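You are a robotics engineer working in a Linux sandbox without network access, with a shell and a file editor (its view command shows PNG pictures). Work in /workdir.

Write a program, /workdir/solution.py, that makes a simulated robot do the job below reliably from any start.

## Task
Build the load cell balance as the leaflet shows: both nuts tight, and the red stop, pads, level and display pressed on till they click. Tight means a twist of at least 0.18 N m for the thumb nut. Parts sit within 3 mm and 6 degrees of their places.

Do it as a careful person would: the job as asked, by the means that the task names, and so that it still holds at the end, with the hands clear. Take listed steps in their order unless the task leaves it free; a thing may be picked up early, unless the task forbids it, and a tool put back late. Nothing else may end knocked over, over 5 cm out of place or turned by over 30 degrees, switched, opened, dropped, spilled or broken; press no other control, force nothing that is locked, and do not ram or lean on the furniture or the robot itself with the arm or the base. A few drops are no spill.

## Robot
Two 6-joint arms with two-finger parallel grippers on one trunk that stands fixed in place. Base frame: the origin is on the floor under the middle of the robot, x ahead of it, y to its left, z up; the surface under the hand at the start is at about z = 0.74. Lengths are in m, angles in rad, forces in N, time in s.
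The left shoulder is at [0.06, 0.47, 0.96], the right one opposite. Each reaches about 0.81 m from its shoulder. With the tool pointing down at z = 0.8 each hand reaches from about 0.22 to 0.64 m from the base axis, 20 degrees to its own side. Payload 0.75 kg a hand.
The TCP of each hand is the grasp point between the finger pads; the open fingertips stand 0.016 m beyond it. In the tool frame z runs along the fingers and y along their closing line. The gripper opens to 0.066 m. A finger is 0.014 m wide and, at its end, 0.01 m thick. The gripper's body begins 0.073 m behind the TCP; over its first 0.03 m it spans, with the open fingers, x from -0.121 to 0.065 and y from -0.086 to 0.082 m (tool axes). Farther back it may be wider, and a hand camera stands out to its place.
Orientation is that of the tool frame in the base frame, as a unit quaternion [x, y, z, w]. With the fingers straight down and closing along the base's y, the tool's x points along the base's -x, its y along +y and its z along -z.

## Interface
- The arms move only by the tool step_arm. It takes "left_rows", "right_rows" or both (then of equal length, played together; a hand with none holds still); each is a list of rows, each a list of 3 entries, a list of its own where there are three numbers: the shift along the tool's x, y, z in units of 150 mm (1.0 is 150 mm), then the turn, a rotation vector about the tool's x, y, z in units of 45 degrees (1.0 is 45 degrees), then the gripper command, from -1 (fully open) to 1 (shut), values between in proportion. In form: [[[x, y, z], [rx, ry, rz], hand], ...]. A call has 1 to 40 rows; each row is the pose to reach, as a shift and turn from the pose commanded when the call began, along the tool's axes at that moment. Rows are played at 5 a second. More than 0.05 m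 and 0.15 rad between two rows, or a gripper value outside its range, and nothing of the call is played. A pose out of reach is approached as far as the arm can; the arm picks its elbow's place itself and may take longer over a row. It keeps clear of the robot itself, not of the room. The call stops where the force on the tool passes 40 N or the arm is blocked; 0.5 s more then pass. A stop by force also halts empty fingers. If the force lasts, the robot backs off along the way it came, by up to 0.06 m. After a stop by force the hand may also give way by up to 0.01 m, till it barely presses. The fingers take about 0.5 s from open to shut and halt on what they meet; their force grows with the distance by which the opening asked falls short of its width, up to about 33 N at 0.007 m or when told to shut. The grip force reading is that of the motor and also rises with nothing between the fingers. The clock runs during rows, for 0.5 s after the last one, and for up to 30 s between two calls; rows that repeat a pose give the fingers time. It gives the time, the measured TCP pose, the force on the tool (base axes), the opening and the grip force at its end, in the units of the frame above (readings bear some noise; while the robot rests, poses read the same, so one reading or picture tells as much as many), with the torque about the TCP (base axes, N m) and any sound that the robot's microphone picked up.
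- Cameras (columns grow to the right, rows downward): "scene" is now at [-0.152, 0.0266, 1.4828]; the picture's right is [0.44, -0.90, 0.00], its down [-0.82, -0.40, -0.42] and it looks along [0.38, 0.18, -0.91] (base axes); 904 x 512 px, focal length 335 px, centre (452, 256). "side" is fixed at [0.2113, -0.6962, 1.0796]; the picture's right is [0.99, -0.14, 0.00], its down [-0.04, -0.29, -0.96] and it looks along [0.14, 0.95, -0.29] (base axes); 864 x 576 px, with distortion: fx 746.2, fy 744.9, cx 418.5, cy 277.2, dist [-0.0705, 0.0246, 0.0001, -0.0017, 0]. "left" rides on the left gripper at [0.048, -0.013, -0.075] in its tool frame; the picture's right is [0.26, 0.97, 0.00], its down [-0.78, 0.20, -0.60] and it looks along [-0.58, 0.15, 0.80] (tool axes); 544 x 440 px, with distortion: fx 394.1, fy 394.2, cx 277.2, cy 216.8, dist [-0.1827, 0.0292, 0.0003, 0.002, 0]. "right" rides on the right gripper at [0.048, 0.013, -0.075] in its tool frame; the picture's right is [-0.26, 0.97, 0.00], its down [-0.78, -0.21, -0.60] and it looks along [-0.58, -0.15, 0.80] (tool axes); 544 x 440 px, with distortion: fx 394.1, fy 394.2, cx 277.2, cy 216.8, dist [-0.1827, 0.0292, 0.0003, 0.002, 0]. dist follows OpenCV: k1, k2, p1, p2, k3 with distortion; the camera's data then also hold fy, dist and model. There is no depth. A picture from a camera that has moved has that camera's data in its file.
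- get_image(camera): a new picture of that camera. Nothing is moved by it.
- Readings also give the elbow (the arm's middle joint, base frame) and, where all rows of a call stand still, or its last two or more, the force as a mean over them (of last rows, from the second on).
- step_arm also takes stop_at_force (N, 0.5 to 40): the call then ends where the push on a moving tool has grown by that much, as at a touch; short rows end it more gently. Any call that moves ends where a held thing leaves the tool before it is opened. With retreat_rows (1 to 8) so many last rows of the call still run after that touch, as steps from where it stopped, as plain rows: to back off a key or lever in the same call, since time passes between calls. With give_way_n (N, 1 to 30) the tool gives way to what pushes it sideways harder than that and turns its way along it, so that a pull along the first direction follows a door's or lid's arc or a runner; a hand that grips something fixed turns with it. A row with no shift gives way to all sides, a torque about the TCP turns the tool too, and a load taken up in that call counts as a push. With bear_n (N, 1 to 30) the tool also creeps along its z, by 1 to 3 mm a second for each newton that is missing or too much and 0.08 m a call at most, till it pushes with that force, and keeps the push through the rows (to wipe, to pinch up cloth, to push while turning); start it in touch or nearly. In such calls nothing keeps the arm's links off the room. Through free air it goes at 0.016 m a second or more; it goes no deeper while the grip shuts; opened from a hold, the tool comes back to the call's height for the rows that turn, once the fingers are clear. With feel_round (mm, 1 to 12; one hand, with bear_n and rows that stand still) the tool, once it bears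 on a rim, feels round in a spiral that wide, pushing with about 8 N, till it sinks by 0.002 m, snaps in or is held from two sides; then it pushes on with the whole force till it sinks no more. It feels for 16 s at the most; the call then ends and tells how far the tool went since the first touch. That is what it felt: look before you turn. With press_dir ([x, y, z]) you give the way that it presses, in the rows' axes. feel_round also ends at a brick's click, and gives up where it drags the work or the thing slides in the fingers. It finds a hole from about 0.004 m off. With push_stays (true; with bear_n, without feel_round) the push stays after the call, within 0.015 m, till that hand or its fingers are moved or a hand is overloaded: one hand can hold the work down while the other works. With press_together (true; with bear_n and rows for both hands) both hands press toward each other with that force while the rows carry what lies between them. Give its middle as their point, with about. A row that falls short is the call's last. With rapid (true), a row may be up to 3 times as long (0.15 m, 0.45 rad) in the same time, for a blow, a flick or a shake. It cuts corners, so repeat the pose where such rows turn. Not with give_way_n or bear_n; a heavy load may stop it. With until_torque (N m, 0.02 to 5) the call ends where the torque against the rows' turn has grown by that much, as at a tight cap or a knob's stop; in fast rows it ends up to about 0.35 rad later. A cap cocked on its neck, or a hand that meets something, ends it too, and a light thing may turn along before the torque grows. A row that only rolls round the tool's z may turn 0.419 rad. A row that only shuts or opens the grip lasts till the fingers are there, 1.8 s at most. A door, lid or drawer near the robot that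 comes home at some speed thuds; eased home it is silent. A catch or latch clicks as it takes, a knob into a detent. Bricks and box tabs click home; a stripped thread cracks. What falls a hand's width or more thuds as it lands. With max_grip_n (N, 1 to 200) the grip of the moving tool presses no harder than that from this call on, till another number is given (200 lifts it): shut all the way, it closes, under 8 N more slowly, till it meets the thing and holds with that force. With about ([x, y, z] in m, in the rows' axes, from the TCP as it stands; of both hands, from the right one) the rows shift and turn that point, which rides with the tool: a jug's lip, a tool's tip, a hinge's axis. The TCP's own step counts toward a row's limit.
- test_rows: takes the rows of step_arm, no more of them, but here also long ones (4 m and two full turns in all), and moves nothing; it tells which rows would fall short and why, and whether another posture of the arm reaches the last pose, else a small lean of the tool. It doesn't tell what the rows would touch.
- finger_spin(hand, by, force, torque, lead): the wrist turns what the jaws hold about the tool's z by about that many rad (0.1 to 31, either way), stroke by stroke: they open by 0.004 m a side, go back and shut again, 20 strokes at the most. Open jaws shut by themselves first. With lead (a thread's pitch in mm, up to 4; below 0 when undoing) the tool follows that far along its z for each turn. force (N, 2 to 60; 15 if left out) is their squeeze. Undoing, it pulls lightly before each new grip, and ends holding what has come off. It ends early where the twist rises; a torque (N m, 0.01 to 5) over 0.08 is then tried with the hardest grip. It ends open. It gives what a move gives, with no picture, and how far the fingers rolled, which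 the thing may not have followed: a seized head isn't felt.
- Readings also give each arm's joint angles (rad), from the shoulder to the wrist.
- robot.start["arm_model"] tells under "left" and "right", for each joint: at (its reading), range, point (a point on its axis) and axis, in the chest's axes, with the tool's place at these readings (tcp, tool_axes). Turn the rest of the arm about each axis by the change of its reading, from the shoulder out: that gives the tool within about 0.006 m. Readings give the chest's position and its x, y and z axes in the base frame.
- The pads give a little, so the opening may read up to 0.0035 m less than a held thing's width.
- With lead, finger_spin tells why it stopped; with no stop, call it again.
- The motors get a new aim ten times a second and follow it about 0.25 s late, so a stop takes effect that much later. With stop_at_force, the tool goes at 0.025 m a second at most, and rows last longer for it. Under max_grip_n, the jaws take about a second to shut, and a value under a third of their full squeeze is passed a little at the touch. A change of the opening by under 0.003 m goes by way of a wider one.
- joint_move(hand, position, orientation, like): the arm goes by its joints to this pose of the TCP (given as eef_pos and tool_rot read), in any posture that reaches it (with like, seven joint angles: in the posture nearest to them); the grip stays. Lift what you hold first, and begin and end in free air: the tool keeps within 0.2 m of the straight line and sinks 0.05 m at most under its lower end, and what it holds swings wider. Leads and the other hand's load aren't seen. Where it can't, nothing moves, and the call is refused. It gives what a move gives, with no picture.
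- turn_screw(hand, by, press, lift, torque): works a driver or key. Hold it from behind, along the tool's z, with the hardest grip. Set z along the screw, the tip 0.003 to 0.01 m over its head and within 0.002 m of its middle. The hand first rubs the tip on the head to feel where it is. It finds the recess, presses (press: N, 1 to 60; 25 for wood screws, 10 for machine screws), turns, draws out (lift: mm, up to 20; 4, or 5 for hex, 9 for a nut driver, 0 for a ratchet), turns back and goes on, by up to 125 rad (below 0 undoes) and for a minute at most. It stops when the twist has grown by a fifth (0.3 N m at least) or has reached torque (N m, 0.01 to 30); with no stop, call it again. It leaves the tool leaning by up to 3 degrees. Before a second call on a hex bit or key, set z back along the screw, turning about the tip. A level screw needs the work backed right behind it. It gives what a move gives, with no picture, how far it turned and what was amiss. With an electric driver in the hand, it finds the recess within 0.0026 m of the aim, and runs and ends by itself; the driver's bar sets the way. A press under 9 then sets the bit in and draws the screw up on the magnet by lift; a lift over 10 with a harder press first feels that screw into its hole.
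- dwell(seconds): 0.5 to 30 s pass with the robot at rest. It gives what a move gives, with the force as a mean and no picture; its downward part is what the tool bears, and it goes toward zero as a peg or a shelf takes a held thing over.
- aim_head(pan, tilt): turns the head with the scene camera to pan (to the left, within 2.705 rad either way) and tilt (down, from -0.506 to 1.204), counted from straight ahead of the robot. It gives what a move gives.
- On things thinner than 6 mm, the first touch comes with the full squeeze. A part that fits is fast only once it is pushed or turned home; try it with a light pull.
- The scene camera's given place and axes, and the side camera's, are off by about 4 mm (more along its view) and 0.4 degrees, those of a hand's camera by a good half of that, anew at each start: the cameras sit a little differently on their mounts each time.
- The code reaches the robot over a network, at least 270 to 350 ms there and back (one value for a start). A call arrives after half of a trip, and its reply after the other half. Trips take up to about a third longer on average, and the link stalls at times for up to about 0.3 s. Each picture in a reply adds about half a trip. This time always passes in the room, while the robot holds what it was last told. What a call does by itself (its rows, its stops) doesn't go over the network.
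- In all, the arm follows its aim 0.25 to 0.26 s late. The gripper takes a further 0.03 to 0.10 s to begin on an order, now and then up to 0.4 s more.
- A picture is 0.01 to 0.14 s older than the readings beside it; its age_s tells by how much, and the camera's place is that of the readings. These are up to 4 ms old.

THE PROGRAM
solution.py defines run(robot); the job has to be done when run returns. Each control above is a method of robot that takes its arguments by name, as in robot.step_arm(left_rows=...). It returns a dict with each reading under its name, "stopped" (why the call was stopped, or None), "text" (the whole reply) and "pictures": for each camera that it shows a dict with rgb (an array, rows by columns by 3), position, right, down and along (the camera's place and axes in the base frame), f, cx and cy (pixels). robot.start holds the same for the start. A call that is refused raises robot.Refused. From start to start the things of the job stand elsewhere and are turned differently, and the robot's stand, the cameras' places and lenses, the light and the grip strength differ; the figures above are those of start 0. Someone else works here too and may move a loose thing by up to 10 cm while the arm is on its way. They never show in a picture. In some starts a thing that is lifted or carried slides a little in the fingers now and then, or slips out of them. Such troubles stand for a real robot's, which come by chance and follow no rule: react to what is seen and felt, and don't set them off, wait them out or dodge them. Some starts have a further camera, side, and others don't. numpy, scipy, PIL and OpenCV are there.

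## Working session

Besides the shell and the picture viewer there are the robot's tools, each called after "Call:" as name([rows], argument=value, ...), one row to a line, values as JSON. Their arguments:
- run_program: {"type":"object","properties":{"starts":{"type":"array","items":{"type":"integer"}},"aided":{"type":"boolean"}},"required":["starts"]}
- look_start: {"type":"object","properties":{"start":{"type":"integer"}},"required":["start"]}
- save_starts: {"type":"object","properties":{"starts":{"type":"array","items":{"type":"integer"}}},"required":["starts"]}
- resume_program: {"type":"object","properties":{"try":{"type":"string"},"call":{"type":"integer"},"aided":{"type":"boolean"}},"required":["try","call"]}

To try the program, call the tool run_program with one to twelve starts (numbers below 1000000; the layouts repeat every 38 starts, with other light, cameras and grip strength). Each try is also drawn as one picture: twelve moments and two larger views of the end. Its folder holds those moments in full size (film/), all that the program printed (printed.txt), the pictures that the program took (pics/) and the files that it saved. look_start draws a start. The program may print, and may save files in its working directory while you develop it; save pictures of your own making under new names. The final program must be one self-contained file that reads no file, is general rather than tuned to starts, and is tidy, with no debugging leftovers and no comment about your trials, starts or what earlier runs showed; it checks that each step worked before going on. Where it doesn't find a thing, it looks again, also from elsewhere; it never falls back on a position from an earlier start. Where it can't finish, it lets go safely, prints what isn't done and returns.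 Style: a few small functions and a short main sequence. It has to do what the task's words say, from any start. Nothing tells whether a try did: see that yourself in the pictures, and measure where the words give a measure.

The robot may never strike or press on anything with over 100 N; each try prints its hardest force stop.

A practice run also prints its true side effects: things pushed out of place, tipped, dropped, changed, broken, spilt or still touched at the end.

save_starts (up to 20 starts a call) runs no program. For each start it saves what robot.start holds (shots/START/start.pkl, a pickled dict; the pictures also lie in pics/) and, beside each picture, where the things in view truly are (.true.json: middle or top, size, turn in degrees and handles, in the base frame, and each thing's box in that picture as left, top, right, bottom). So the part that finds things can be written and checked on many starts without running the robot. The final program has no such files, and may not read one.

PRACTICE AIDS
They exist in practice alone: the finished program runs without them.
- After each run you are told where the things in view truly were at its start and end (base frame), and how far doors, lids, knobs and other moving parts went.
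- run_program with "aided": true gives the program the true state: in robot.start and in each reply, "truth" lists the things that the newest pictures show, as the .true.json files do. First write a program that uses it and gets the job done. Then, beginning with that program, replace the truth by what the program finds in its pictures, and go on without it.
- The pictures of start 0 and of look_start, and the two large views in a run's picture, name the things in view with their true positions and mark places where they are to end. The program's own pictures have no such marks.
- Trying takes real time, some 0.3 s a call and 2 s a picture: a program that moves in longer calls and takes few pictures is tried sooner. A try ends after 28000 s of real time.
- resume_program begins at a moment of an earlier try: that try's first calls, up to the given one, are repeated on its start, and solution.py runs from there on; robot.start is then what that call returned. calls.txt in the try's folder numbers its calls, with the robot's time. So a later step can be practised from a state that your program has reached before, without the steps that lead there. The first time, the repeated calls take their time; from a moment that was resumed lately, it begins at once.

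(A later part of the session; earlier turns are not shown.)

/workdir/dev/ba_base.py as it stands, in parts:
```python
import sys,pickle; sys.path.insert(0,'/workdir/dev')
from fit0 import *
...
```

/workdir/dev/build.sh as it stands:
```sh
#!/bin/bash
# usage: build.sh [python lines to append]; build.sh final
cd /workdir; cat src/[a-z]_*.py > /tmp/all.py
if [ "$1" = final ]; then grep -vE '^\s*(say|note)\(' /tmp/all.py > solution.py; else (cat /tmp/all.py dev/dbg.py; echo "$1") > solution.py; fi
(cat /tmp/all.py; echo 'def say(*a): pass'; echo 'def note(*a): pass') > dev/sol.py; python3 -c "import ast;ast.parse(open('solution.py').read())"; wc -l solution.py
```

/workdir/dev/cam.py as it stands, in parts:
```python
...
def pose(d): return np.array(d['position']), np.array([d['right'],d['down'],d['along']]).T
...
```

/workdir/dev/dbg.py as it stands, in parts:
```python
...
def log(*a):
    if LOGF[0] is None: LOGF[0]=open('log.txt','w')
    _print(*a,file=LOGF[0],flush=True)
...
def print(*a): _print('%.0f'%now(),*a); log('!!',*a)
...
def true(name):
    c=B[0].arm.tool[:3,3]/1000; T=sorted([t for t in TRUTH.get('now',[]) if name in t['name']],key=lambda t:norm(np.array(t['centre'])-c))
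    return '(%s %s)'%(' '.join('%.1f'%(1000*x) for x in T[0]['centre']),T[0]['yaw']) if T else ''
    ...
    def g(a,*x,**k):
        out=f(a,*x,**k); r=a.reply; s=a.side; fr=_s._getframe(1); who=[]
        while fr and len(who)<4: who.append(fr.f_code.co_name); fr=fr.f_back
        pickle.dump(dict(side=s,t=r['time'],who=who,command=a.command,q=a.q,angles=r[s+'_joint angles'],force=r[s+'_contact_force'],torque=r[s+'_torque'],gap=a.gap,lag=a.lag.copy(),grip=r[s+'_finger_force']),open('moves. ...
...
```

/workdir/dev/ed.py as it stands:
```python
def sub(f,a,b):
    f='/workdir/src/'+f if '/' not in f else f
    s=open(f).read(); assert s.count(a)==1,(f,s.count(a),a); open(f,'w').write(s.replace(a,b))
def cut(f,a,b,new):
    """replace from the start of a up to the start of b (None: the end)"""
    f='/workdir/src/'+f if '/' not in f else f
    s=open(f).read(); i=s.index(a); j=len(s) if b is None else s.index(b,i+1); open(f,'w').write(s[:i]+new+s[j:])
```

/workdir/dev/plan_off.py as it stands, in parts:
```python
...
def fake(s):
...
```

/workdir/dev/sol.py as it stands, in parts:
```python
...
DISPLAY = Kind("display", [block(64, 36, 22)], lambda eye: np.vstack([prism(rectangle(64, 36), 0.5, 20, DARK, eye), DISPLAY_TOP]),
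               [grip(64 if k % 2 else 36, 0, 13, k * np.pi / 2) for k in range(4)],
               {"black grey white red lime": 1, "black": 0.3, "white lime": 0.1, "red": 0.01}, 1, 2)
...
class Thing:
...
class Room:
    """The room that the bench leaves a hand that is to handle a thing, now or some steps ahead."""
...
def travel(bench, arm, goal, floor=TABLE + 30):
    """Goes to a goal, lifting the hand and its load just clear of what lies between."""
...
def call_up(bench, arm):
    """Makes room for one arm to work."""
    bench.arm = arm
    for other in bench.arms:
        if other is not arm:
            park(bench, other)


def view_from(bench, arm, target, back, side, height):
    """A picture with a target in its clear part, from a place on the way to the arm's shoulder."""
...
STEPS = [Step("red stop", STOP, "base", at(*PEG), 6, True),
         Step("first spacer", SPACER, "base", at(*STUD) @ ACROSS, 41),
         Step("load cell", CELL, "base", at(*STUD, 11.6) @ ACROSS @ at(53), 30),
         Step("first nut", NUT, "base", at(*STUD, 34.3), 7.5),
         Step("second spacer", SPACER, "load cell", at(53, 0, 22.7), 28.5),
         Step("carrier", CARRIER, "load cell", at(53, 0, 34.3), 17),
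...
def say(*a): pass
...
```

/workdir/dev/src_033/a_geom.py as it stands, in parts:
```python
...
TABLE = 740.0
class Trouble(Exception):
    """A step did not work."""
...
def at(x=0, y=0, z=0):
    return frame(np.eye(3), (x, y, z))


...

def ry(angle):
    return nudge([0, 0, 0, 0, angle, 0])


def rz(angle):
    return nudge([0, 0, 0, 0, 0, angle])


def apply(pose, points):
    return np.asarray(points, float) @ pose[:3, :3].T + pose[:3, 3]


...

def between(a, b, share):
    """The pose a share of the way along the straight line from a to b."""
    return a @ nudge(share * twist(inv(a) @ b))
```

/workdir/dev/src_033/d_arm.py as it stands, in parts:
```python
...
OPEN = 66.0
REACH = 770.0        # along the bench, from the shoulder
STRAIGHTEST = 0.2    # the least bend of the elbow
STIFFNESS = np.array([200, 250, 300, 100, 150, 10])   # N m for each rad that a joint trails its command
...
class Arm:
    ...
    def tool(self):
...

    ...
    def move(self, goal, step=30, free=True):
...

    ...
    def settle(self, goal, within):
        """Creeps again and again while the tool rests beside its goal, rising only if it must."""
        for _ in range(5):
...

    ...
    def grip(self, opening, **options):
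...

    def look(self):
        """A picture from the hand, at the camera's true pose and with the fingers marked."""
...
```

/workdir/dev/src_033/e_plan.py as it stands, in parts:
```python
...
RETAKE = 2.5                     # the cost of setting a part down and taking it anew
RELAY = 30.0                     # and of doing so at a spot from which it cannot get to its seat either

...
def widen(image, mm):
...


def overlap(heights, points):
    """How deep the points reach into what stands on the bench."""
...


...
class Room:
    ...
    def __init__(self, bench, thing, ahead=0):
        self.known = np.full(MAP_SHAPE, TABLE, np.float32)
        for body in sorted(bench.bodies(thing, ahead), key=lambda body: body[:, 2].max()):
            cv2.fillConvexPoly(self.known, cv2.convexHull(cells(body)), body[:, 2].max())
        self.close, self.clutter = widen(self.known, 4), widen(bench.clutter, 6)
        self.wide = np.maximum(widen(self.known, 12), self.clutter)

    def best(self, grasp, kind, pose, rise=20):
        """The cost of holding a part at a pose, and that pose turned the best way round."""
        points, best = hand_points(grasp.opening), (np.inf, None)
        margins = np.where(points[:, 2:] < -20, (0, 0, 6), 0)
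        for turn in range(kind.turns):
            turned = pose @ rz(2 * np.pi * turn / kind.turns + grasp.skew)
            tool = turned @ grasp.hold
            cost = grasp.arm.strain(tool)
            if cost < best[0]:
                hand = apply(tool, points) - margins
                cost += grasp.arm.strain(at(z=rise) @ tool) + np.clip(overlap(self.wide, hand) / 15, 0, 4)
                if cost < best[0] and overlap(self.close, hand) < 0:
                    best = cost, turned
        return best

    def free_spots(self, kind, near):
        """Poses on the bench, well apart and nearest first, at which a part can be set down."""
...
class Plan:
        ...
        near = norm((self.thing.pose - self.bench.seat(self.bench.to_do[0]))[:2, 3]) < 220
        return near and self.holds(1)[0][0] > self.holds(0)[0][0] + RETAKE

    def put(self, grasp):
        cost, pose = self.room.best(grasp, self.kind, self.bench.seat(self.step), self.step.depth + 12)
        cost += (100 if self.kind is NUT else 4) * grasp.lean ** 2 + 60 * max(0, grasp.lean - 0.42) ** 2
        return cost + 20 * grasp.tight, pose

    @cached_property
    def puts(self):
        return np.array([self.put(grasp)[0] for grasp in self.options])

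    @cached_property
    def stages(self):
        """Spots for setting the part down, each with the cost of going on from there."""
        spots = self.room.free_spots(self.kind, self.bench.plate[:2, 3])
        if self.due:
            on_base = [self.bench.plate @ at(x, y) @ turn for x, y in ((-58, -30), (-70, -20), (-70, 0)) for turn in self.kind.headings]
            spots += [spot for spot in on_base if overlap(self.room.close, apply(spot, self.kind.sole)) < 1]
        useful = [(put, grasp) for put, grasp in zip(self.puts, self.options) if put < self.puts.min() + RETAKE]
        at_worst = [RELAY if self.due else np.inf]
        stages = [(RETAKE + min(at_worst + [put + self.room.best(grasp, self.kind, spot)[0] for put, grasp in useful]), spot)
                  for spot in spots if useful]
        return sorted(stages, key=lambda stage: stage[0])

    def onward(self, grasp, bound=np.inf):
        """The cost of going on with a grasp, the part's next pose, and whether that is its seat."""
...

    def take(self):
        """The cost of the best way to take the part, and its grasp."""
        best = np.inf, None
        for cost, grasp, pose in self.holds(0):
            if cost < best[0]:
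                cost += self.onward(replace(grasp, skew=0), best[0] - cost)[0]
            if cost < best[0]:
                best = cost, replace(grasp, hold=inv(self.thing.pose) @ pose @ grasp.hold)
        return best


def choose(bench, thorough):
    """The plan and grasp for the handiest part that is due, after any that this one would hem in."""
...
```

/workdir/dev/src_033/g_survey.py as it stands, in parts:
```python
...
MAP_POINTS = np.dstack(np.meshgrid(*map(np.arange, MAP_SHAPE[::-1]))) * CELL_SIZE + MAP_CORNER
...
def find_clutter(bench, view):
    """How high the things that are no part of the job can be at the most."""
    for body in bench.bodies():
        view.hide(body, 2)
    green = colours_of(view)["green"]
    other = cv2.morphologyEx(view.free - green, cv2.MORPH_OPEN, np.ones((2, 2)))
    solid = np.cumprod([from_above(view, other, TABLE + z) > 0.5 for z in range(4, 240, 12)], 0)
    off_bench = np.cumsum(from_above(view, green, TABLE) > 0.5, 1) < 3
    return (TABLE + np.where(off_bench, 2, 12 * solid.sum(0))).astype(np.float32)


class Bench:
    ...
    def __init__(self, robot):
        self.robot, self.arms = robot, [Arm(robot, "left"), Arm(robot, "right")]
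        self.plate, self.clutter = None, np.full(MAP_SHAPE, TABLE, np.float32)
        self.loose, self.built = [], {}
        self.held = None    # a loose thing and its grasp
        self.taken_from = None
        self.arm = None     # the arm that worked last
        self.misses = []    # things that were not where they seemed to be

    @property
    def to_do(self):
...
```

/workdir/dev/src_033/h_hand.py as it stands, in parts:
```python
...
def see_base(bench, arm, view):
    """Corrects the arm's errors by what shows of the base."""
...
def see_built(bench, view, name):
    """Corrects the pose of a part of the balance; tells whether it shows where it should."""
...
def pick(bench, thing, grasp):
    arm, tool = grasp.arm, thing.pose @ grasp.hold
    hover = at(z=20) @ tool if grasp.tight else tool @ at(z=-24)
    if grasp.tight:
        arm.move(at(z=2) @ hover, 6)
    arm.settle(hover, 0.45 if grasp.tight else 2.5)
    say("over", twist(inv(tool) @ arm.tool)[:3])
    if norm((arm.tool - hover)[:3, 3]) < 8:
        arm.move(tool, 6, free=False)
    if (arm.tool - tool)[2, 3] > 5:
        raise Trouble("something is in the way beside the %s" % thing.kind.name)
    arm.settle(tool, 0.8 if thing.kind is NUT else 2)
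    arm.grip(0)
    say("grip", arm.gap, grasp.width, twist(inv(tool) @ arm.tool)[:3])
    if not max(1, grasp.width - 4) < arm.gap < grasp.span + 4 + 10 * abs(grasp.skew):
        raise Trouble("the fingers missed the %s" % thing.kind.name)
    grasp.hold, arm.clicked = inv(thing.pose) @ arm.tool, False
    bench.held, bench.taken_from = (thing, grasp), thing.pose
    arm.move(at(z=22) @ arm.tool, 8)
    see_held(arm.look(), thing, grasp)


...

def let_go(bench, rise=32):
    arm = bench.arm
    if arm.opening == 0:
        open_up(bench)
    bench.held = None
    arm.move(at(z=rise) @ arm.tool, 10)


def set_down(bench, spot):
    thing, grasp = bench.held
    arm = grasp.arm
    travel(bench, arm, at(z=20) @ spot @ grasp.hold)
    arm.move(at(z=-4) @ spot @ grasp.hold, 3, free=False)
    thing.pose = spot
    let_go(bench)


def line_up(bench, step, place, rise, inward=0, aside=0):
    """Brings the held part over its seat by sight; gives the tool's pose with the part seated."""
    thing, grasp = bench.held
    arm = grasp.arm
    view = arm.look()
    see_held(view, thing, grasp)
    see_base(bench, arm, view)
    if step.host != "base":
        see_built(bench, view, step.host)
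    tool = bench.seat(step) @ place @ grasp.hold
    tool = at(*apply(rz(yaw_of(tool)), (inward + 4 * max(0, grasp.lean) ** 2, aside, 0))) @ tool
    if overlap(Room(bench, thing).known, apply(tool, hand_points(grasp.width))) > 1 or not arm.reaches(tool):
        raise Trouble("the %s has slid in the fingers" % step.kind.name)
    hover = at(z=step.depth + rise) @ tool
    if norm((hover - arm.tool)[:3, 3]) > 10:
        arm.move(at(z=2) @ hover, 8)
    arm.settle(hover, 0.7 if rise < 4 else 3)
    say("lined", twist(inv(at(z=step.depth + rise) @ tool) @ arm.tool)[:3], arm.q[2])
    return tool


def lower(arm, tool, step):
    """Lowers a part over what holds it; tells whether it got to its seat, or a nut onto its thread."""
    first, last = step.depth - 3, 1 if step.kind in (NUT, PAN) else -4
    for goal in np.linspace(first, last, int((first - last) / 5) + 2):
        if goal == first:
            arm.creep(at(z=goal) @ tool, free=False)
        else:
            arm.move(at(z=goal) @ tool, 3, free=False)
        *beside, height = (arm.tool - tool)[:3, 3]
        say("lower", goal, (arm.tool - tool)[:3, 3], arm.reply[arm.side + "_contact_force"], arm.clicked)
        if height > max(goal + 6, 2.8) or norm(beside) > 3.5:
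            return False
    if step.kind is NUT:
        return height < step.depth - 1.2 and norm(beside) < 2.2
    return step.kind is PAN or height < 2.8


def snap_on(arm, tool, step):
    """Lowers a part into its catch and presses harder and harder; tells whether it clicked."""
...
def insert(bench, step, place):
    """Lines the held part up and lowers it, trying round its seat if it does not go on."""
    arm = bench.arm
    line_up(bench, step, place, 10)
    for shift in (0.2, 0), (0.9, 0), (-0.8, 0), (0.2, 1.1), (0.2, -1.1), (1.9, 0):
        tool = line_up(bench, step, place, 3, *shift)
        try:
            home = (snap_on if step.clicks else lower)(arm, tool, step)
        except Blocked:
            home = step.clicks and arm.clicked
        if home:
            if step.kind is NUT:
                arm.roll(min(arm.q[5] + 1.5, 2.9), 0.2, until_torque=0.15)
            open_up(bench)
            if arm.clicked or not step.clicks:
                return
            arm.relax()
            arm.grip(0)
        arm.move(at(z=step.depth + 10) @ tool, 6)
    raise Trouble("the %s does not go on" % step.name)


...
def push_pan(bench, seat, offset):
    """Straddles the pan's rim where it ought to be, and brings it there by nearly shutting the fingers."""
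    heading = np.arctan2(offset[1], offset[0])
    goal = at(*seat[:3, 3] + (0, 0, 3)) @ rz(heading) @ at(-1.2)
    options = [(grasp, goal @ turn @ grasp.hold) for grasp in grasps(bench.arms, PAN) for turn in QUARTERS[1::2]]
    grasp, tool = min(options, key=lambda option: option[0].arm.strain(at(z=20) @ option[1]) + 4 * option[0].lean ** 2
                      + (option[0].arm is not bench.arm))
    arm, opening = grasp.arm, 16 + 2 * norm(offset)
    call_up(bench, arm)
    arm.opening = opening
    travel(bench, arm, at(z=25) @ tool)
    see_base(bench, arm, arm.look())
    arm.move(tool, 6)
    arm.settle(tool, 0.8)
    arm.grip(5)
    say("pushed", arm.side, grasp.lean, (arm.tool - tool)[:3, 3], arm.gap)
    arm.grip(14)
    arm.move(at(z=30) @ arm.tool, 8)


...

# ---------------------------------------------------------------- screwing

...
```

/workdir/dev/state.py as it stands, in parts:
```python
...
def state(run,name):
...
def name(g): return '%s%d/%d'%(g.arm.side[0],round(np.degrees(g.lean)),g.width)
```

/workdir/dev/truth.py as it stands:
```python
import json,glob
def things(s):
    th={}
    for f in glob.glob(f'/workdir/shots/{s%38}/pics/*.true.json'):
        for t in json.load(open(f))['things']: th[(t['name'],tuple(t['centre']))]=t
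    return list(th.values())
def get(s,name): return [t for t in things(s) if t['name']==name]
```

View /tmp/n.png

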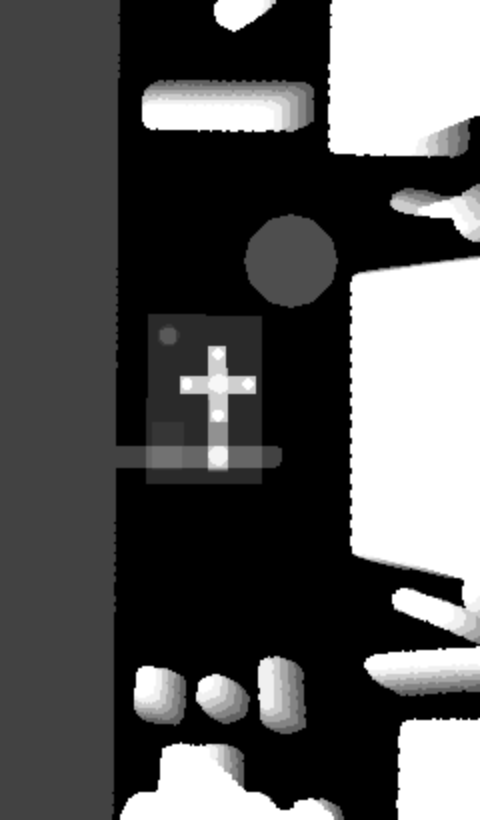

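```bash
cd /workdir; for s in 145 127 144 135; do grep -B7 "cannot be set" runs/033_start$s/log.txt | cut -c1-130; echo; done; grep -n "first nut" -A0 runs/033_start135/log.txt; sed -n '/kept load cell/,/kept first nut/p' runs/033_start135/log.txt | grep -v "found\|plate\|regrip\|built" | head -90 | cut -c1-120
```

```text
kept pad 3 t=1684.0 cpu 127
  pad 4 pad right 50 0 14 [636. -26.]
  [162] sight 0.83 35 [-3.5 -2.  -0.5] [-0. -0.  0.]
  [163] sight 0.79 33 [0.5 0.1 0.2] [ 0.  0. -0.]
  over [ -0.23  -0.16 -25.09]
  grip 13.0 14 [10.05 -2.71 -2.49]
  [164] held wide 0.67 16 [-2.1 -1.8  3.8] [ 44. -50.  -5.]
!! pad 4: the pad cannot be set as it is held

kept pad 2 t=1450.8 cpu 111
  pad 3 pad left 20 0 14 [576. 121.]
  [148] sight 1.00 42 [-0.   0.6 -0.6] [-0. -0. -0.]
  [149] sight 1.00 42 [ 0.5  0.1 -0.2] [-0. -0. -0.]
  over [  2.14  -0.56 -23.44]
  grip 12.8 14 [1.12 0.53 3.17]
  [150] held wide 0.94 15 [0.2 0.2 2.4] [-14. -29.   0.]
!! pad 3: the pad cannot be set as it is held

  found red stop 0.58 [684.  73. 740.] 0
  red stop red stop left 50 0 16 [684.  73.]
  [11] sight 0.76 29 [ 0.2 -2.2 -0.2] [ 0. -0.  0.]
  [12] sight 0.68 26 [0.2 0.3 0.3] [-0.  0. -0.]
  over [  0.81   1.28 -23.73]
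  grip 15.3 16 [ 7.84  3.33 -5.01]
  [13] held wide 0.67 16 [-1.5  2.4  2.2] [ 44. -53.  41.]
!! red stop: the red stop cannot be set as it is held
--
  found pad 0.65 [672. 178. 740.] 0
  red stop red stop left 50 0 16 [684.  71.]
  [14] sight 0.76 29 [-4.3  6.4  0.1] [ 0. -0. -0.]
  [15] sight 0.74 28 [-0.  -0.2  0.4] [ 0. -0. -0.]
  over [  0.94  -0.14 -23.27]
  grip 15.2 16 [2.13 1.63 2.04]
  [16] held wide 0.94 17 [-0.   1.7  2.4] [-37. -34.  -1.]
!! red stop: the red stop cannot be set as it is held

  calibrated right 5 2 [ -2.94  -9.64  -1.74 -22.71  -2.41  15.83] [-0.76 -0.14  2.72] [-6.5  -2.87  0.36]
  red stop red stop left 40 0 16 [684. 160.]
  [10] sight 0.82 31 [-0.8 -2.1  0.8] [ 0. -0. -0.]
  [11] sight 0.79 30 [-0.2  0.2  0.7] [-0. -0. -0.]
  over [  1.39   0.21 -25.43]
  grip 14.8 16 [1.84 0.33 1.15]
  [12] held wide 0.95 19 [-1.8  0.7  2.2] [ -6. -49.   3.]
!! red stop: the red stop cannot be set as it is held

191:  first nut thumb nut left 5 0 26 [513. 238.]
--
230:!! first nut: the first nut does not go on
--
242:  first nut thumb nut left 5 0 26 [509. 236.]
--
281:!! first nut: the first nut does not go on
--
293:  first nut thumb nut left 2 0 26 [486. 151.]
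--
332:!! first nut: the first nut does not go on
--
344:  first nut thumb nut left 2 0 26 [462. 133.]
--
374:!! first nut: the arm was stopped in row 7 (left hand): the held thing left the tool
--
429:kept first nut t=1512.4 cpu 171
kept load cell t=572.6 cpu 108
  first nut thumb nut left 5 0 26 [513. 238.]
  [62] sight 0.93 79 [-3.4 -2.7  1.5] [ 0. -0.  0.]
  [63] sight 0.94 79 [-0.1  0.2  0.5] [ 0. -0. -0.]
  over [ -1.45  -0.42 -25.02]
  grip 24.5 26 [-0.15  0.17 -0.27]
  [64] held 0.82 51 [0.4 0.3 0.5] [2. 2. 0.]
  [65] held 0.79 49 [ 0.2 -0.1 -0.3] [ 1. -0. -0.]
  lined [-0.02 -0.29 -2.87] 0.69
  [67] held 0.77 47 [-0.1  0.   0.1] [ 6. -0. -0.]
  lined [0.25 0.09 0.68] 0.69
  lower 4.5 [-0.86 -0.47  6.29] [-5.8, 4.8, 5.2] False
  lower 1.0 [-0.77 -0.48  6.47] [9.4, -9.6, -0.7] False
  [69] held 0.75 46 [ 0.1 -0.  -0. ] [ 6.  1. -0.]
  lined [-0.45 -0.32  0.89] 0.7
  lower 4.5 [-0.15 -1.38  6.66] [-14.6, 11.0, 2.5] False
  lower 1.0 [-0.2  -1.22  6.89] [4.1, -4.1, -3.1] False
  [71] held 0.75 46 [-0.3  0.2 -0. ] [ 8.  2. -0.]
  lined [ 0.51 -0.39  1.24] 0.72
  lower 4.5 [-0.66 -0.31  6.71] [-14.6, 11.9, 2.3] False
  lower 1.0 [-0.55 -0.4   6.63] [-12.6, 9.1, 6.6] False
  [73] held 0.79 48 [-0.6  0.4 -0.2] [ 4. -0. -0.]
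  lined [-0.41  0.47 -0.85] 0.7
  lower 4.5 [ 0.   -0.33  6.59] [-8.1, 8.0, 2.7] False
  lower 1.0 [ 0.18 -0.25  6.66] [11.8, -11.7, -0.1] False
  [75] held 0.78 49 [-0.8  0.4 -0.6] [ 1. -3. -0.]
  lined [ 0.08  0.38 -0.9 ] 0.71
  lower 4.5 [ 1.66 -0.5   8.97] [-12.9, 12.4, 4.5] False
  lower 1.0 [ 1.95 -1.31  8.74] [2.7, -0.9, 9.2] False
  [77] held 0.73 45 [ 0.   0.  -0.1] [ 9. 10.  0.]
  lined [-0.79  0.08 -0.99] 0.74
  lower 4.5 [-0.13 -1.65  6.67] [-9.2, 8.1, 3.8] False
  lower 1.0 [ 0.1  -1.41  6.89] [12.8, -12.6, -1.8] False
!! first nut: the first nut does not go on
  first nut thumb nut left 5 0 26 [509. 236.]
  [79] sight 0.89 76 [-0.6 -0.8  0.6] [ 0. -0. -0.]
  [80] sight 0.93 79 [-0.1  0.3  0.3] [ 0. -0. -0.]
  over [  0.08   0.28 -27.94]
  grip 24.3 26 [-1.11  0.47 -0.74]
  [81] held 0.87 53 [0.5 0.2 0.2] [5. 4. 0.]
  [82] held 0.85 53 [ 0.2 -0.2 -0.3] [ 1. -2. -0.]
  lined [-1.65  1.03 -2.86] 0.72
  [84] held 0.77 47 [ 0.   0.1 -0.1] [ 6. -1.  0.]
  lined [ 0.11  0.03 -0.09] 0.72
  lower 4.5 [-1.04 -0.73  6.79] [-4.9, 4.5, 7.9] False
  lower 1.0 [-0.8  -0.75  6.41] [0.8, -2.7, 13.1] False
  [86] held 0.79 48 [-0.   0.1  0.1] [ 3. -1.  0.]
  lined [-0.02 -0.39  1.03] 0.72
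  lower 4.5 [-1.1  -1.02  6.88] [-8.7, 7.3, 5.8] False
  lower 1.0 [-1.18 -0.78  7.07] [12.1, -11.8, -0.4] False
  [88] held 0.80 49 [-0.1  0.1 -0.2] [4. 6. 0.]
  lined [-0.24  0.21  1.41] 0.74
  lower 4.5 [ 0.6  -0.55  8.81] [-8.0, 7.7, 5.2] False
  lower 1.0 [ 1.64 -1.49  8.64] [1.7, -2.1, 10.1] False
  [90] held 0.75 46 [-0.  0. -0.] [ 8. 10. -0.]
  lined [-0.21 -0.21  0.82] 0.73
  lower 4.5 [-0.5  -0.41  7.12] [12.1, -11.0, 0.6] False
  lower 1.0 [-0.4  -0.42  6.82] [-1.2, 1.1, 11.6] False
  [92] held 0.82 50 [-0.2  0.1 -0.1] [ 2. -0. -0.]
  lined [-0.33  0.44 -0.08] 0.77
  lower 4.5 [ 1.51 -0.84  8.88] [-2.4, 2.2, 5.1] False
  lower 1.0 [ 2.38 -1.78  8.14] [5.5, -4.3, 12.0] False
  [94] held wide 0.87 52 [-0.9  0.4  0.6] [37. 67. -1.]
  lined [-0.37 -0.22  0.36] 0.91
  lower 4.5 [-1.13 -1.5   7.03] [-6.7, 4.9, 5.6] False
  lower 1.0 [-0.89 -1.54  6.87] [1.8, -4.0, 13.8] False
!! first nut: the first nut does not go on
  first nut thumb nut left 2 0 26 [486. 151.]
  [96] sight 0.92 78 [-1.8 -4.1  1.4] [-0. -0.  0.]
  [97] sight 0.89 76 [ 0.1 -0.1  0.7] [-0. -0. -0.]
  over [ -1.18  -0.4  -26.97]
  grip 25.1 26 [ 0.25 -0.44  0.22]
  [98] held 0.84 54 [ 0.  -0.5  0.2] [-0. -3. -1.]
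  [99] held 0.78 50 [ 0.1 -0.2 -0.3] [ 0.  0. -0.]
  lined [ 0.14 -0.06 -2.4 ] 0.63
  [101] held 0.81 52 [-0.1  0.  -0.1] [-1.  3.  0.]
  lined [-0.23  0.5   1.27] 0.65
  lower 4.5 [0.56 0.06 9.14] [-5.0, 4.0, 7.7] False
  lower 1.0 [ 1.63 -0.97  8.6 ] [5.1, -4.6, 12.5] False
  [103] held 0.72 46 [ 0.5 -0.2 -0.2] [8. 6. 0.]
  lined [0.21 0.42 1.2 ] 0.64
  lower 4.5 [ 1.27 -1.13  8.75] [-6.3, 5.6, 3.5] False
  lower 1.0 [-0.69 -1.5   6.83] [10.1, -10.8, -2.7] False
  [105] held 0.81 52 [-0.1  0.  -0. ] [-0.  2. -0.]
  lined [-0.4   0.37 -1.06] 0.67
  lower 4.5 [ 1.38 -0.69  8.84] [-13.6, 12.3, 2.8] False
  lower 1.0 [ 2.37 -1.92  8.93] [-13.1, 12.6, 5.8] False
  [107] held 0.75 49 [-0.1  0.   0.2] [ 0. -1. -0.]
  lined [-0.32 -0.49  1.46] 0.66
  lower 4.5 [ 0.33 -0.93  7.23] [-4.4, 4.0, 6.7] False
```

```bash
cd /workdir; python3 - <<'E'
import glob,re
for d in sorted(glob.glob('runs/028_*')+glob.glob('runs/03[123]_*')):
    cur=None; o={}
    for l in open(d+'/log.txt'):
        m=re.match(r'  (first nut|second nut) thumb nut \S+ (\S+)',l)
        if m: cur=m[1]; o.setdefault(cur,[]).append('L'+m[2])
        elif l.startswith('kept'): cur=None
        elif cur and l.startswith('  lower 1.0'): o[cur].append('%.1f'%float(re.findall(r'-?\d+\.\d*',l)[3]))
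        elif cur and l.startswith('!!'): o[cur].append('!')
    print(d[6:].replace('start',''),' | '.join(' '.join(v) for v in o.values()),end=';  ')
E
echo; sed -n 344,400p runs/033_start135/log.txt | grep -v "found" | cut -c1-150
```

```text
28_78 L0 5.8 | L0 5.7;  28_80 L0 5.4 | L7 L2 5.7;  28_81 L0 5.5 | L30 L5 6.3 6.3 6.0 6.5 6.3 6.4 ! L7 6.3 5.7;  28_82 L25 L0 5.3 ! | L40 L2 6.5 6.1 8.6 6.7 7.6 4.9;  28_83 L0 6.1 5.4 | L0 4.0;  28_85 L0 5.1 | L0 5.5;  28_87 L5 4.6 | L40 L0 5.3;  28_88 L0 4.4 | L0 5.7;  28_91 L0 5.5 | L2 L2 6.0;  28_92 L0 ! L0 5.7 | L2 L2 7.3 7.7 8.2 6.3 8.0 6.2 ! L2 ! L2 5.9;  28_93 L0 4.1 | L0 5.8;  28_94 L0 5.2 | L0 5.6;  31_100 L0 6.0 | L5 L2 5.5;  31_101 L0 4.7 | L2 5.5;  31_104 L0 4.8 | L40 L0 4.7 5.0;  31_105 L0 5.2 | L-8 5.8;  31_106 L0 4.5 | L-8 5.4;  31_107 L15 L0 5.3 | L10 L15 L2 5.2;  31_108 L0 5.5;  31_109 L0 5.4 | L5 6.2;  31_95 L0 4.9 | L-8 5.4;  31_96 L0 6.4 6.2 | L0 5.8;  31_98 L0 4.8 | L15 6.1;  31_99 L0 4.7 | L2 5.7;  32_102 L25 L2 4.9 | L50 L15 6.8 ! ! !;  32_103 L0 3.5 | L0 5.5;  32_110 L-8 ! L-8 ! L-8 5.4 | L-8 ! L-8 ! L15 ! ! ! ! ! ! !;  32_111 L0 4.8 | L7 6.2;  32_112 L0 5.4 | L15 L0 5.8;  32_113 L2 5.6 | L30 L0 6.1;  32_136 L0 5.2 | L15 6.3;  32_145 L15 L0 5.5 | L15 L2 6.4;  32_77 L0 5.2 | L5 6.2;  32_79 L0 5.4 | L2 L2 5.1;  32_86 L15 L7 5.3 | L30 L40 L0 5.6;  32_97 L5 8.6 5.8 | L10 L7 6.2;  33_102 L25 L2 5.2 | L50 L15 6.0;  33_110 L-8 5.1 | L-8 5.8;  33_111 L0 5.1 | L7 5.6;  33_114 L0 5.1 | L0 5.2;  33_122 L0 5.0;  33_127 L0 5.3 | L0 5.5;  33_128 L0 4.9 | L45 L2 5.3;  33_135 L5 6.5 6.9 6.6 6.7 8.7 6.9 ! L5 6.4 7.1 8.6 6.8 8.1 6.9 ! L2 8.6 6.8 8.9 7.0 9.3 7.5 ! L2 7.5 7.1 7.6 8.2 ! | L20 L7 5.7;  33_140 L25 L2 5.4 | L50 L15 8.5 6.0;  33_144 L0 5.0 | L-8 5.7;  33_145 L15 L0 5.1 | L15 L2 6.0;  33_98 L0 5.4 | L15 5.6;  
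  first nut thumb nut left 2 0 26 [462. 133.]
  [113] sight 0.92 77 [ 1.4 -2.1  1.4] [ 0. -0.  0.]
  [114] sight 0.93 79 [0.2 0.3 0.7] [0. 0. 0.]
  over [  0.19   0.23 -25.69]
  grip 24.3 26 [-0.17 -0.65  0.24]
  [115] held 0.87 53 [-0.3 -0.9  0.3] [ 0.  5. -1.]
  [116] held 0.75 46 [ 0.  -0.1 -0.2] [ 0.  3. -0.]
  [117] plate True 0.96 23 [ 0.5  0.2 -0.7] [-0.  0.  2.]
  lined [ 1.1   1.56 -0.5 ] 0.65
  [118] held 0.79 48 [ 0.1  0.1 -0.2] [5. 4. 0.]
  [119] plate True 0.91 41 [ 0.1  0.5 -0.8] [ 1. -1. -4.]
  lined [-0.31  0.45  1.38] 0.65
  lower 4.5 [-0.7  -1.61  7.32] [2.0, -2.4, 9.4] False
  lower 1.0 [-0.84 -1.35  7.45] [13.4, -13.2, -1.0] False
  [120] held 0.75 46 [-0.2  0.2 -0.1] [ 7. -4. -0.]
  [121] plate True 0.93 37 [ 0.2  0.8 -0.4] [ 1. -0.  1.]
  lined [-0.09 -0.22 -0.93] 0.67
  lower 4.5 [-0.53 -1.64  7.28] [-3.8, 2.7, 7.4] False
  lower 1.0 [-0.35 -1.85  7.06] [5.2, -5.6, 14.1] False
  [122] held 0.79 49 [-0.5  0.3 -0.7] [-1. -3. -0.]
  [123] plate True 0.91 49 [-1.3  1.7 -0.2] [ 1. -1. 14.]
  lined [ 2.7  -2.01  2.26] 0.69
  lower 4.5 [-3.07  0.2   7.69] [-25.1, 21.2, 6.0] False
  lower 1.0 [-2.72  0.33  7.58] [-25.5, 20.9, 8.9] False
  [124] held wide 0.79 50 [ 0.2  0.3 -4.3] [34. -4.  1.]
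  [125] plate True 0.92 46 [-0.1  1.2 -0.3] [ 0. -1.  3.]
  lined [ 1.35 -0.72  1.91] 0.72
  lower 4.5 [-1.14  0.09  8.11] [-3.3, 2.6, 7.9] False
  lower 1.0 [-1.11  0.01  8.15] [-23.9, 17.6, 2.1] False
   stopped: stopped in row 7 (left hand): the held thing left the tool; the commanded pose is now the 
!! first nut: the arm was stopped in row 7 (left hand): the held thing left the tool
  [126] plate True 0.96 27 [-1.1  0.7 -0. ] [-0.  0.  5.]
  [127] built 0.88 74 [-0.9 -1.2  1.1] [ 0. -0. -0.]
  screw 2.5 -0.01 2.51 [-0.74  1.15  0.67 -0.05  1.26 -0.01]
  [128] built 0.77 65 [0.6 0.5 0.1] [ 0. -0.  0.]
  regrip [-0.65 -0.49  1.48] [485.2   55.37 794.49] 24.6 (484.0 69.0 801.0 -81.0) (464.0 -14.0 768.0 -89.0)
  [129] built 0.76 63 [ 0.3 -0.4  0.2] [-0. -0.  0.]
  regrip [-0.09 -2.    1.87] [485.38  54.95 794.65] 24.8 (484.0 69.0 800.0 -9.0) (464.0 -14.0 768.0 -89.0)
  [130] built 0.72 60 [-0.1  0.2 -1. ] [-0. -0.  0.]
  regrip [-0.   -1.65  4.94] [485.36  55.16 793.63] 24.5 (484.0 69.0 799.0 71.0) (464.0 -14.0 768.0 -89.0)
  [131] built 0.73 61 [ 0.1  0.  -0.5] [-0.  0.  0.]
  regrip [-0.08 -0.48  1.89] [485.5   55.17 793.1 ] 24.7 (485.0 69.0 799.0 142.0) (464.0 -14.0 768.0 -89.0)
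  [132] built 0.77 65 [ 0.5  0.  -0.9] [-0. -0.  0.]
  regrip [-0.56 -0.65 -0.87] [486.02  55.06 792.19] 25.0 (485.0 69.0 798.0 -147.0) (464.0 -14.0 768.0 -89.0)
  [133] built 0.75 63 [-0.   0.2 -0.6] [-0. -0.  0.]
  regrip [-0.76 -1.06  0.32] [486.04  55.26 791.62] 24.5 (485.0 69.0 797.0 -71.0) (464.0 -14.0 768.0 -89.0)
  [134] built 0.80 67 [-0.1  0.2 -1.1] [-0. -0.  0.]
  regrip [-0.24 -0.29 -0.24] [486.03  55.49 790.54] 24.4 (485.0 69.0 796.0 1.0) (464.0 -14.0 768.0 -89.0)
  [135] built 0.76 63 [ 0.5 -0.2 -0.8] [-0. -0.  0.]
  regrip [-0.62 -0.18 -0.38] [486.42  55.17 789.78] 24.9 (485.0 69.0 795.0 73.0) (464.0 -14.0 768.0 -89.0)
   stopped: stopped in row 14 (left hand): the torque grew by the amount asked; the commanded pose is 
  [136] built 0.81 68 [-0.7 -0.5 -0.1] [0. 0. 0.]
  regrip [0.05 0.2  1.46] [485.64  54.89 789.64] 24.6 (485.0 69.0 795.0 -99.0) (464.0 -14.0 768.0 -89.0)
  effort 0.23 [-0.15, -0.16, 0.31] 24.6
  [137] built 0.77 65 [ 0.1  0.2 -0.1] [0. 0. 0.]
  regrip [ 0.56 -0.55  1.96] [485.78  55.09 789.58] 24.7 (485.0 69.0 795.0 -105.0) (464.0 -14.0 768.0 -89.0)
  effort 0.3 [0.1, 0.04, 0.22] 24.5
```

```bash
cd /workdir; python3 - <<'E'
import glob,re,numpy as np
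R=[]
for d in sorted(glob.glob('runs/028_*')+glob.glob('runs/03[123]_*')):
    h=None; o={}; nuts=[]; z=[]; last=None
    for l in open(d+'/log.txt'):
        if l.startswith('  lower'): h=float(re.findall(r'-?\d+\.\d*',l)[3])
        if l.startswith('  regrip'): last=float(re.findall(r'-?\d+\.\d*',l)[5])
        if l.startswith('kept'):
            n=l[5:].split(' t=')[0]; o[n]=h
            if 'nut' in n: o[n+' z']=last
    if o.get('second nut z') and o.get('carrier') is not None and o.get('second nut'): R.append([o[k] for k in ('first spacer','load cell','first nut','second spacer','carrier','second nut')]+[o['first nut z']-788.3,o['second nut z']-808.9])
R=np.array(R); np.set_printoptions(precision=2,suppress=True); print(len(R),R.mean(0),R.std(0)); print(np.corrcoef(R.T))
E
```

```text
46 [ 0.06 -0.25  5.23 -0.17 -0.32  5.56 -0.53 -0.41] [0.55 0.61 0.64 0.72 0.61 1.02 0.57 3.11]
[[ 1.    0.69  0.54 -0.05 -0.32 -0.19  0.56 -0.11]
 [ 0.69  1.    0.45  0.01 -0.29 -0.09  0.57 -0.03]
 [ 0.54  0.45  1.   -0.07 -0.02 -0.01  0.56 -0.06]
 [-0.05  0.01 -0.07  1.    0.23 -0.02 -0.24 -0.12]
 [-0.32 -0.29 -0.02  0.23  1.    0.17 -0.04  0.08]
 [-0.19 -0.09 -0.01 -0.02  0.17  1.   -0.02  0.9 ]
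 [ 0.56  0.57  0.56 -0.24 -0.04 -0.02  1.    0.06]
 [-0.11 -0.03 -0.06 -0.12  0.08  0.9   0.06  1.  ]]
```

```bash
cd /workdir; cat > /tmp/e.py <<'E'
import sys; sys.path.insert(0,'/workdir/dev')
from ed import *
# pan
sub('a_geom.py','''def between(a, b, share):''','''def lifted(tool, height):
    """The tool raised square to its closing line, so that open fingers slide off what lies between them."""
    return at(*height * ((0, 0, 1) - tool[2, 1] * tool[:3, 1])) @ tool


def between(a, b, share):''')
sub('h_hand.py','''def let_go(bench, rise=32):''','''def let_go(bench):''')
sub('h_hand.py','''    arm.move(at(z=rise) @ arm.tool, 10)
''','''    arm.move(lifted(arm.tool, 32), 10)
''')
cut('h_hand.py','''    arm, opening = grasp.arm, 16 + 2''','''# ---------------------------------------------------------------- screwing''','''    arm = grasp.arm
    call_up(bench, arm)
    arm.opening = 20 + 2 * norm(offset)
    travel(bench, arm, lifted(tool, 28))
    see_base(bench, arm, arm.look())
    arm.move(lifted(tool, 16), 6)
    arm.settle(lifted(tool, 15), 1.5)
    arm.move(tool, 5)
    if (arm.tool - tool)[2, 3] < 6:
        arm.settle(tool, 0.8)
        arm.grip(5)
        say("pushed", arm.side, grasp.lean, (arm.tool - tool)[:3, 3], arm.gap)
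        arm.grip(16)
    arm.move(lifted(arm.tool, 30), 8)


def centre_pan(bench, step):
    """Looks down on the pan, and pushes it by its rim till it has dropped over the pads."""
    pan, seat, shows = bench.built[step.name], bench.seat(step), False
    for side in 0, 0, 40, -40, 0, 40, -40:
        arm = bench.arm
        arm.opening = OPEN
        view = view_from(bench, arm, apply(seat, (0, 0, 26)), 20, side, 240)
        see_base(bench, arm, view)
        if see_built(bench, view, step.name):
            *offset, height = apply(pan.pose, (0, 0, 13)) - apply(seat, (0, 0, 13))
            say("pan off", np.array(offset), height, np.degrees(np.arccos(pan.pose[2, 2])), true("round pan"), true("carrier"))
            if norm(offset) < 1.8 and height < 0.8:
                return
            push_pan(bench, seat, offset)
            shows = True
    if not shows:
        del bench.built[step.name]
    raise Trouble("the pan does not sit on the pads")


''')
# nut threshold
sub('h_hand.py','def lower(arm, tool, step):','def lower(arm, tool, step, slack):')
sub('h_hand.py','return height < step.depth - 1.2 and','return height < step.depth - 1.2 + slack and')
sub('h_hand.py','''    for shift in (0.2, 0), (0.9, 0), (-0.8, 0), (0.2, 1.1), (0.2, -1.1), (1.9, 0):
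''','''    for count, shift in enumerate([(0.2, 0), (0.9, 0), (-0.8, 0), (0.2, 1.1), (0.2, -1.1), (1.9, 0)]):
''')
sub('h_hand.py','home = (snap_on if step.clicks else lower)(arm, tool, step)','home = snap_on(arm, tool, step) if step.clicks else lower(arm, tool, step, min(0.35 * count, 1.4))')
# stand and snags
sub('g_survey.py','''    return (TABLE + np.where(off_bench, 2, 12 * solid.sum(0))).astype(np.float32)''','''    stand = np.clip(1.5 * (STAND - MAP_POINTS[..., 0]), 2, 45)
    return (TABLE + np.where(off_bench, stand, 12 * solid.sum(0))).astype(np.float32)''')
sub('d_arm.py','''STRAIGHTEST = 0.2 ''','''STAND = 232.0        # nearer than this, the arms shun the robot's own stand
STRAIGHTEST = 0.2 ''')
sub('g_survey.py','''        self.misses = []    # things that were not where they seemed to be
''','''        self.misses = []    # things that were not where they seemed to be
        self.snags = []     # poses of a tool at which taking a part failed
''')
sub('e_plan.py','''        self.wide = np.maximum(widen(self.known, 12), self.clutter)
''','''        self.wide, self.snags = np.maximum(widen(self.known, 12), self.clutter), bench.snags
''')
sub('e_plan.py','''                if cost < best[0] and overlap(self.close, hand) < 0:''','''                cost += 3 * sum(norm((tool - snag)[:3, 3]) < 20 and abs(tool[:3, 1] @ snag[:3, 1]) > 0.9 for snag in self.snags)
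                if cost < best[0] and overlap(self.close, hand) < 0:''')
sub('h_hand.py','''    hover = at(z=20) @ tool if grasp.tight else tool @ at(z=-24)
''','''    hover = at(z=20) @ tool if grasp.tight else tool @ at(z=-24)
    bench.snags.append(tool)
''')
sub('h_hand.py','''    grasp.hold, arm.clicked = inv(thing.pose) @ arm.tool, False
''','''    bench.snags.pop()
    grasp.hold, arm.clicked = inv(thing.pose) @ arm.tool, False
''')
# relay
cut('e_plan.py','''        at_worst = [RELAY''','''        return sorted(stages''','''        arms = {grasp.arm for _, grasp in useful}
        relays = [(RELAY + 12 * grasp.tight, grasp) for grasp in self.options if self.due and grasp.arm in arms]

        def cheapest(ways, spot):
            return min([cost + self.room.best(grasp, self.kind, spot)[0] for cost, grasp in ways], default=np.inf)
        stages = [(RETAKE + min(cheapest(ways, spot) for ways in (useful, relays)), spot) for spot in spots]
''')
sub('e_plan.py',"RELAY = 30.0                     # and of doing so at a spot from which it cannot get to its seat either","RELAY = 30.0                     # and of taking it there by a grasp that cannot seat it either")
E
python3 /tmp/e.py; dev/build.sh; cat > /tmp/t.py <<'E'
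from state import *
import time
b=state('033_start98','level'); th=[t for t in b.loose if t.kind is DISPLAY][0]
for k in range(5):
    t0=time.time(); plan,g=choose(b,True); o=name(g); g.hold=rz(-g.skew)@g.hold; g.skew=0
    c,to,seated=plan.onward(g); print(o,round(c,1),to[:3,3].round(),seated,round(time.time()-t0,1))
    if seated: break
    th.pose=to
E
dev/py /tmp/t.py
```

```text
1570 solution.py
r30/64 44.8 [385.  17. 754.] False 3.4
l7/64 2.7 [519. 220. 740.] False 3.9
l0/36 0.1 [400. 107. 754.] True 0.4
```

```bash
cd /workdir; cat > dev/plan_rand.py <<'E'
from plan_off import *
def shove(b,th,rng):
    room=Room(b,th); taken=widen(room.known,8)
    for _ in range(200):
        a=rng.uniform(0,7); r=rng.uniform(50,100); p=at(r*np.cos(a),r*np.sin(a))@th.pose@rz(rng.uniform(-.3,.3))
        sole=apply(p,th.kind.sole)
        if overlap(taken,sole)<1 and sole[:,0].min()>b.plate[0,3]-135 and sole[:,0].max()<b.plate[0,3]+250 and min(norm((p-a.shoulder)[:2,3]) for a in b.arms)<735: th.pose=p; return
for s in map(int,sys.argv[1:]):
    rng=np.random.default_rng(s); b=fake(s%38); t0=time.time(); out=[]; bad=False
    b.clutter=np.maximum(b.clutter,TABLE+np.clip(1.5*(STAND-MAP_POINTS[...,0]),0,45)).astype(np.float32)
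    for st in STEPS:
        o=st.name+':'; th=None; moved=rng.random()>0.5; seated=False
        for k in range(9):
            if not any(t.kind is st.kind for t in b.loose): o+='-'; seated=True; break
            try: plan,g=choose(b,k<5)
            except Trouble: o+='FAIL'+str([t.pose[:2,3].round() for t in b.loose if t.kind is st.kind]); break
            th=plan.thing
            if not moved and th.pose[2,3]<745: moved=True; shove(b,th,rng); o+='~'; continue
            o+='%s%s%d%s%s'%('' if plan.due else '['+th.kind.name+']',g.arm.side[0].upper(),round(np.degrees(g.lean)),'s%.1f'%g.skew if g.skew else '','w' if g.width in (46,64) else '')
            g.hold=rz(-g.skew)@g.hold; g.skew=0
            c,to,seated=plan.onward(g)
            if seated: b.loose.remove(th); break
            o+='>(%d,%d)'%tuple(to[:2,3]); th.pose=to
        if not seated:
            out.append(o); gone=next(t for t in b.loose if t.kind is st.kind); 
            pickle.dump(dict(arms=[{k:v for k,v in a.__dict__.items() if k not in('robot','reply')} for a in b.arms],plate=b.plate,clutter=b.clutter,loose=[(t.kind.name,t.pose) for t in b.loose],built={k:(t.kind.name,t.pose) for k,t in b.built.items()}),open('/workdir/runs/off/%d_%s.pkl'%(s,st.name),'wb'))
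            b.loose.remove(gone)
        b.built[st.name]=Thing(st.kind,b.seat(st))
        b.loose=[t for t in b.loose if any(t.kind is x.kind for x in b.to_do)]
    print(s,b.plate[:2,3].round(),'%.0fs'%(time.time()-t0),' '.join(out),flush=True)
E
mkdir -p runs/off; (timeout 540 dev/py dev/plan_rand.py $(seq 0 2 76) > /tmp/r0.txt 2>&1 &); timeout 540 dev/py dev/plan_rand.py $(seq 1 2 76) > /tmp/r1.txt 2>&1; sleep 3; cat /tmp/r0.txt /tmp/r1.txt | awk 'NF>4' | cut -c1-250; cat /tmp/r0.txt /tmp/r1.txt | wc -l
```

```text
10
```

```bash
cd /workdir; cat /tmp/r0.txt /tmp/r1.txt; nproc; uptime; ps aux --sort=-%cpu | head -5 | cut -c1-150
```

```text
0 [365. 130.] 68s 
2 [415.  80.] 83s 
4 [415. -20.] 98s 
6 [415. -20.] 133s 
8 [365.  80.] 104s 
1 [415.  30.] 95s 
3 [415. -20.] 106s 
5 [415.  30.] 132s 
7 [415.  80.] 101s 
9 [415.  80.] 65s 
2
 23:22:34 up  6:51,  0 users,  load average: 1.21, 1.55, 0.91
USER       PID %CPU %MEM    VSZ   RSS TTY      STAT START   TIME COMMAND
root         1  0.9  0.3  67900 13076 ?        S<Ll 16:31   3:42 /process_api --firecracker-init --addr 0.0.0.0:2024 --max-ws-buffer-size 32768 --bloc
root      5319  0.2  0.0      0     0 ?        I    23:07   0:02 [kdamond.0]
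root        41  0.1  0.0      0     0 ?        SN   16:31   0:40 [khugepaged]
```

```bash
cd /workdir; cat > /tmp/e.py <<'E'
import sys; sys.path.insert(0,'/workdir/dev')
from ed import *
cut('e_plan.py','''    @cached_property
    def stages''','''    def take(self):''','''    @lru_cache(4)
    def stages(self, relay):
        """Spots for setting the part down, each with the cost of going on from there, to its seat or in a relay."""
        spots = self.room.free_spots(self.kind, self.bench.plate[:2, 3])
        if self.due:
            on_base = [self.bench.plate @ at(x, y) @ turn for x, y in ((-58, -30), (-70, -20), (-70, 0)) for turn in self.kind.headings]
            spots += [spot for spot in on_base if overlap(self.room.close, apply(spot, self.kind.sole)) < 1]
        ways = [(put, grasp) for put, grasp in zip(self.puts, self.options) if put < self.puts.min() + RETAKE]
        if relay:
            ways = [(RELAY + 12 * grasp.tight, grasp) for grasp in self.options if any(grasp.arm is way.arm for _, way in ways)]
        stages = [(RETAKE + min(cost + self.room.best(grasp, self.kind, spot)[0] for cost, grasp in ways), spot)
                  for spot in spots if ways]
        return sorted(stages, key=lambda stage: stage[0])

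    def onward(self, grasp, bound=np.inf):
        """The cost of going on with a grasp, the part's next pose, and whether that is its seat."""
        best = (*self.put(grasp), True) if self.due else (np.inf, None, False)
        for relay in range(1 + self.due):
            if min(best[0], bound) > self.puts.min() + RETAKE + relay * RELAY:
                for rest, spot in self.stages(relay):
                    if rest < min(best[0], bound):
                        cost, pose = self.room.best(grasp, self.kind, spot)
                        best = min(best, (rest + cost, pose, False), key=lambda option: option[0])
        return best

''')
E
python3 /tmp/e.py; dev/build.sh; dev/py /tmp/t.py; dev/py -m cProfile -s tottime dev/plan_rand.py 6 | head -25 | cut -c1-150
```

```text
1569 solution.py
r30/64 44.8 [385.  17. 754.] False 2.9
l7/64 2.7 [519. 220. 740.] False 1.2
l0/36 0.1 [400. 107. 754.] True 0.5
6 [415. -20.] 81s 
         27392946 function calls (27369702 primitive calls) in 83.319 seconds

   Ordered by: internal time

   ncalls  tottime  percall  cumtime  percall filename:lineno(function)
  1175778   26.280    0.000   26.280    0.000 {Rodrigues}
   305798   11.025    0.000   41.315    0.000 sol.py:427(joints)
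  1327846    4.897    0.000    6.894    0.000 _twodim_base_impl.py:176(eye)
   773035    3.452    0.000    3.746    0.000 _methods.py:98(_clip)
  1251785    3.384    0.000   10.003    0.000 sol.py:26(frame)
  1175778    3.259    0.000   40.536    0.000 sol.py:36(nudge)
   305951    3.096    0.000    6.856    0.000 _linalg.py:557(inv)
    36557    2.925    0.000   78.261    0.002 sol.py:684(best)
   305796    2.567    0.000   57.903    0.000 sol.py:468(solve)
   773035    1.491    0.000    7.356    0.000 fromnumeric.py:2241(clip)
  1656671    1.471    0.000    1.471    0.000 {built-in method numpy.asarray}
  1328027    1.433    0.000    1.433    0.000 {built-in method numpy.zeros}
   104206    1.399    0.000    3.592    0.000 sol.py:630(cells)
   305796    1.153    0.000   59.199    0.000 sol.py:474(strain)
   668812    1.146    0.000    3.779    0.000 {method 'clip' of 'numpy.generic' objects}
    92130    0.929    0.000    4.701    0.000 sol.py:640(overlap)
       60    0.928    0.015    0.928    0.015 {filter2D}
   877432    0.756    0.000    6.338    0.000 fromnumeric.py:51(_wrapfunc)
    69580    0.669    0.000    0.691    0.000 sol.py:57(apply)
```

```bash
cd /workdir; cat > /tmp/e.py <<'E'
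import sys; sys.path.insert(0,'/workdir/dev')
from ed import *
cut('a_geom.py','def ry(angle):','def apply(','''def ry(angle):
    c, s = np.cos(angle), np.sin(angle)
    return np.array([[c, 0, s, 0], [0, 1, 0, 0], [-s, 0, c, 0], [0, 0, 0, 1]])


def rz(angle):
    c, s = np.cos(angle), np.sin(angle)
    return np.array([[c, -s, 0, 0], [s, c, 0, 0], [0, 0, 1, 0], [0, 0, 0, 1]])


''')
E
python3 /tmp/e.py; dev/build.sh; sed -i 's/range(9):/range(7):/' dev/plan_rand.py; (timeout 560 dev/py dev/plan_rand.py $(seq 10 2 76) > /tmp/r0.txt 2>&1 &); timeout 560 dev/py dev/plan_rand.py $(seq 11 2 76) > /tmp/r1.txt 2>&1; sleep 3; cat /tmp/r0.txt /tmp/r1.txt | awk 'NF>5' | cut -c1-250; cat /tmp/r0.txt /tmp/r1.txt | wc -l
```

```text
1571 solution.py
12 [415.  80.] 34s pad 4:FAIL[array([522.,   9.])]
33 [415.  80.] 25s red stop:~FAIL[array([596., -19.])]
31
```

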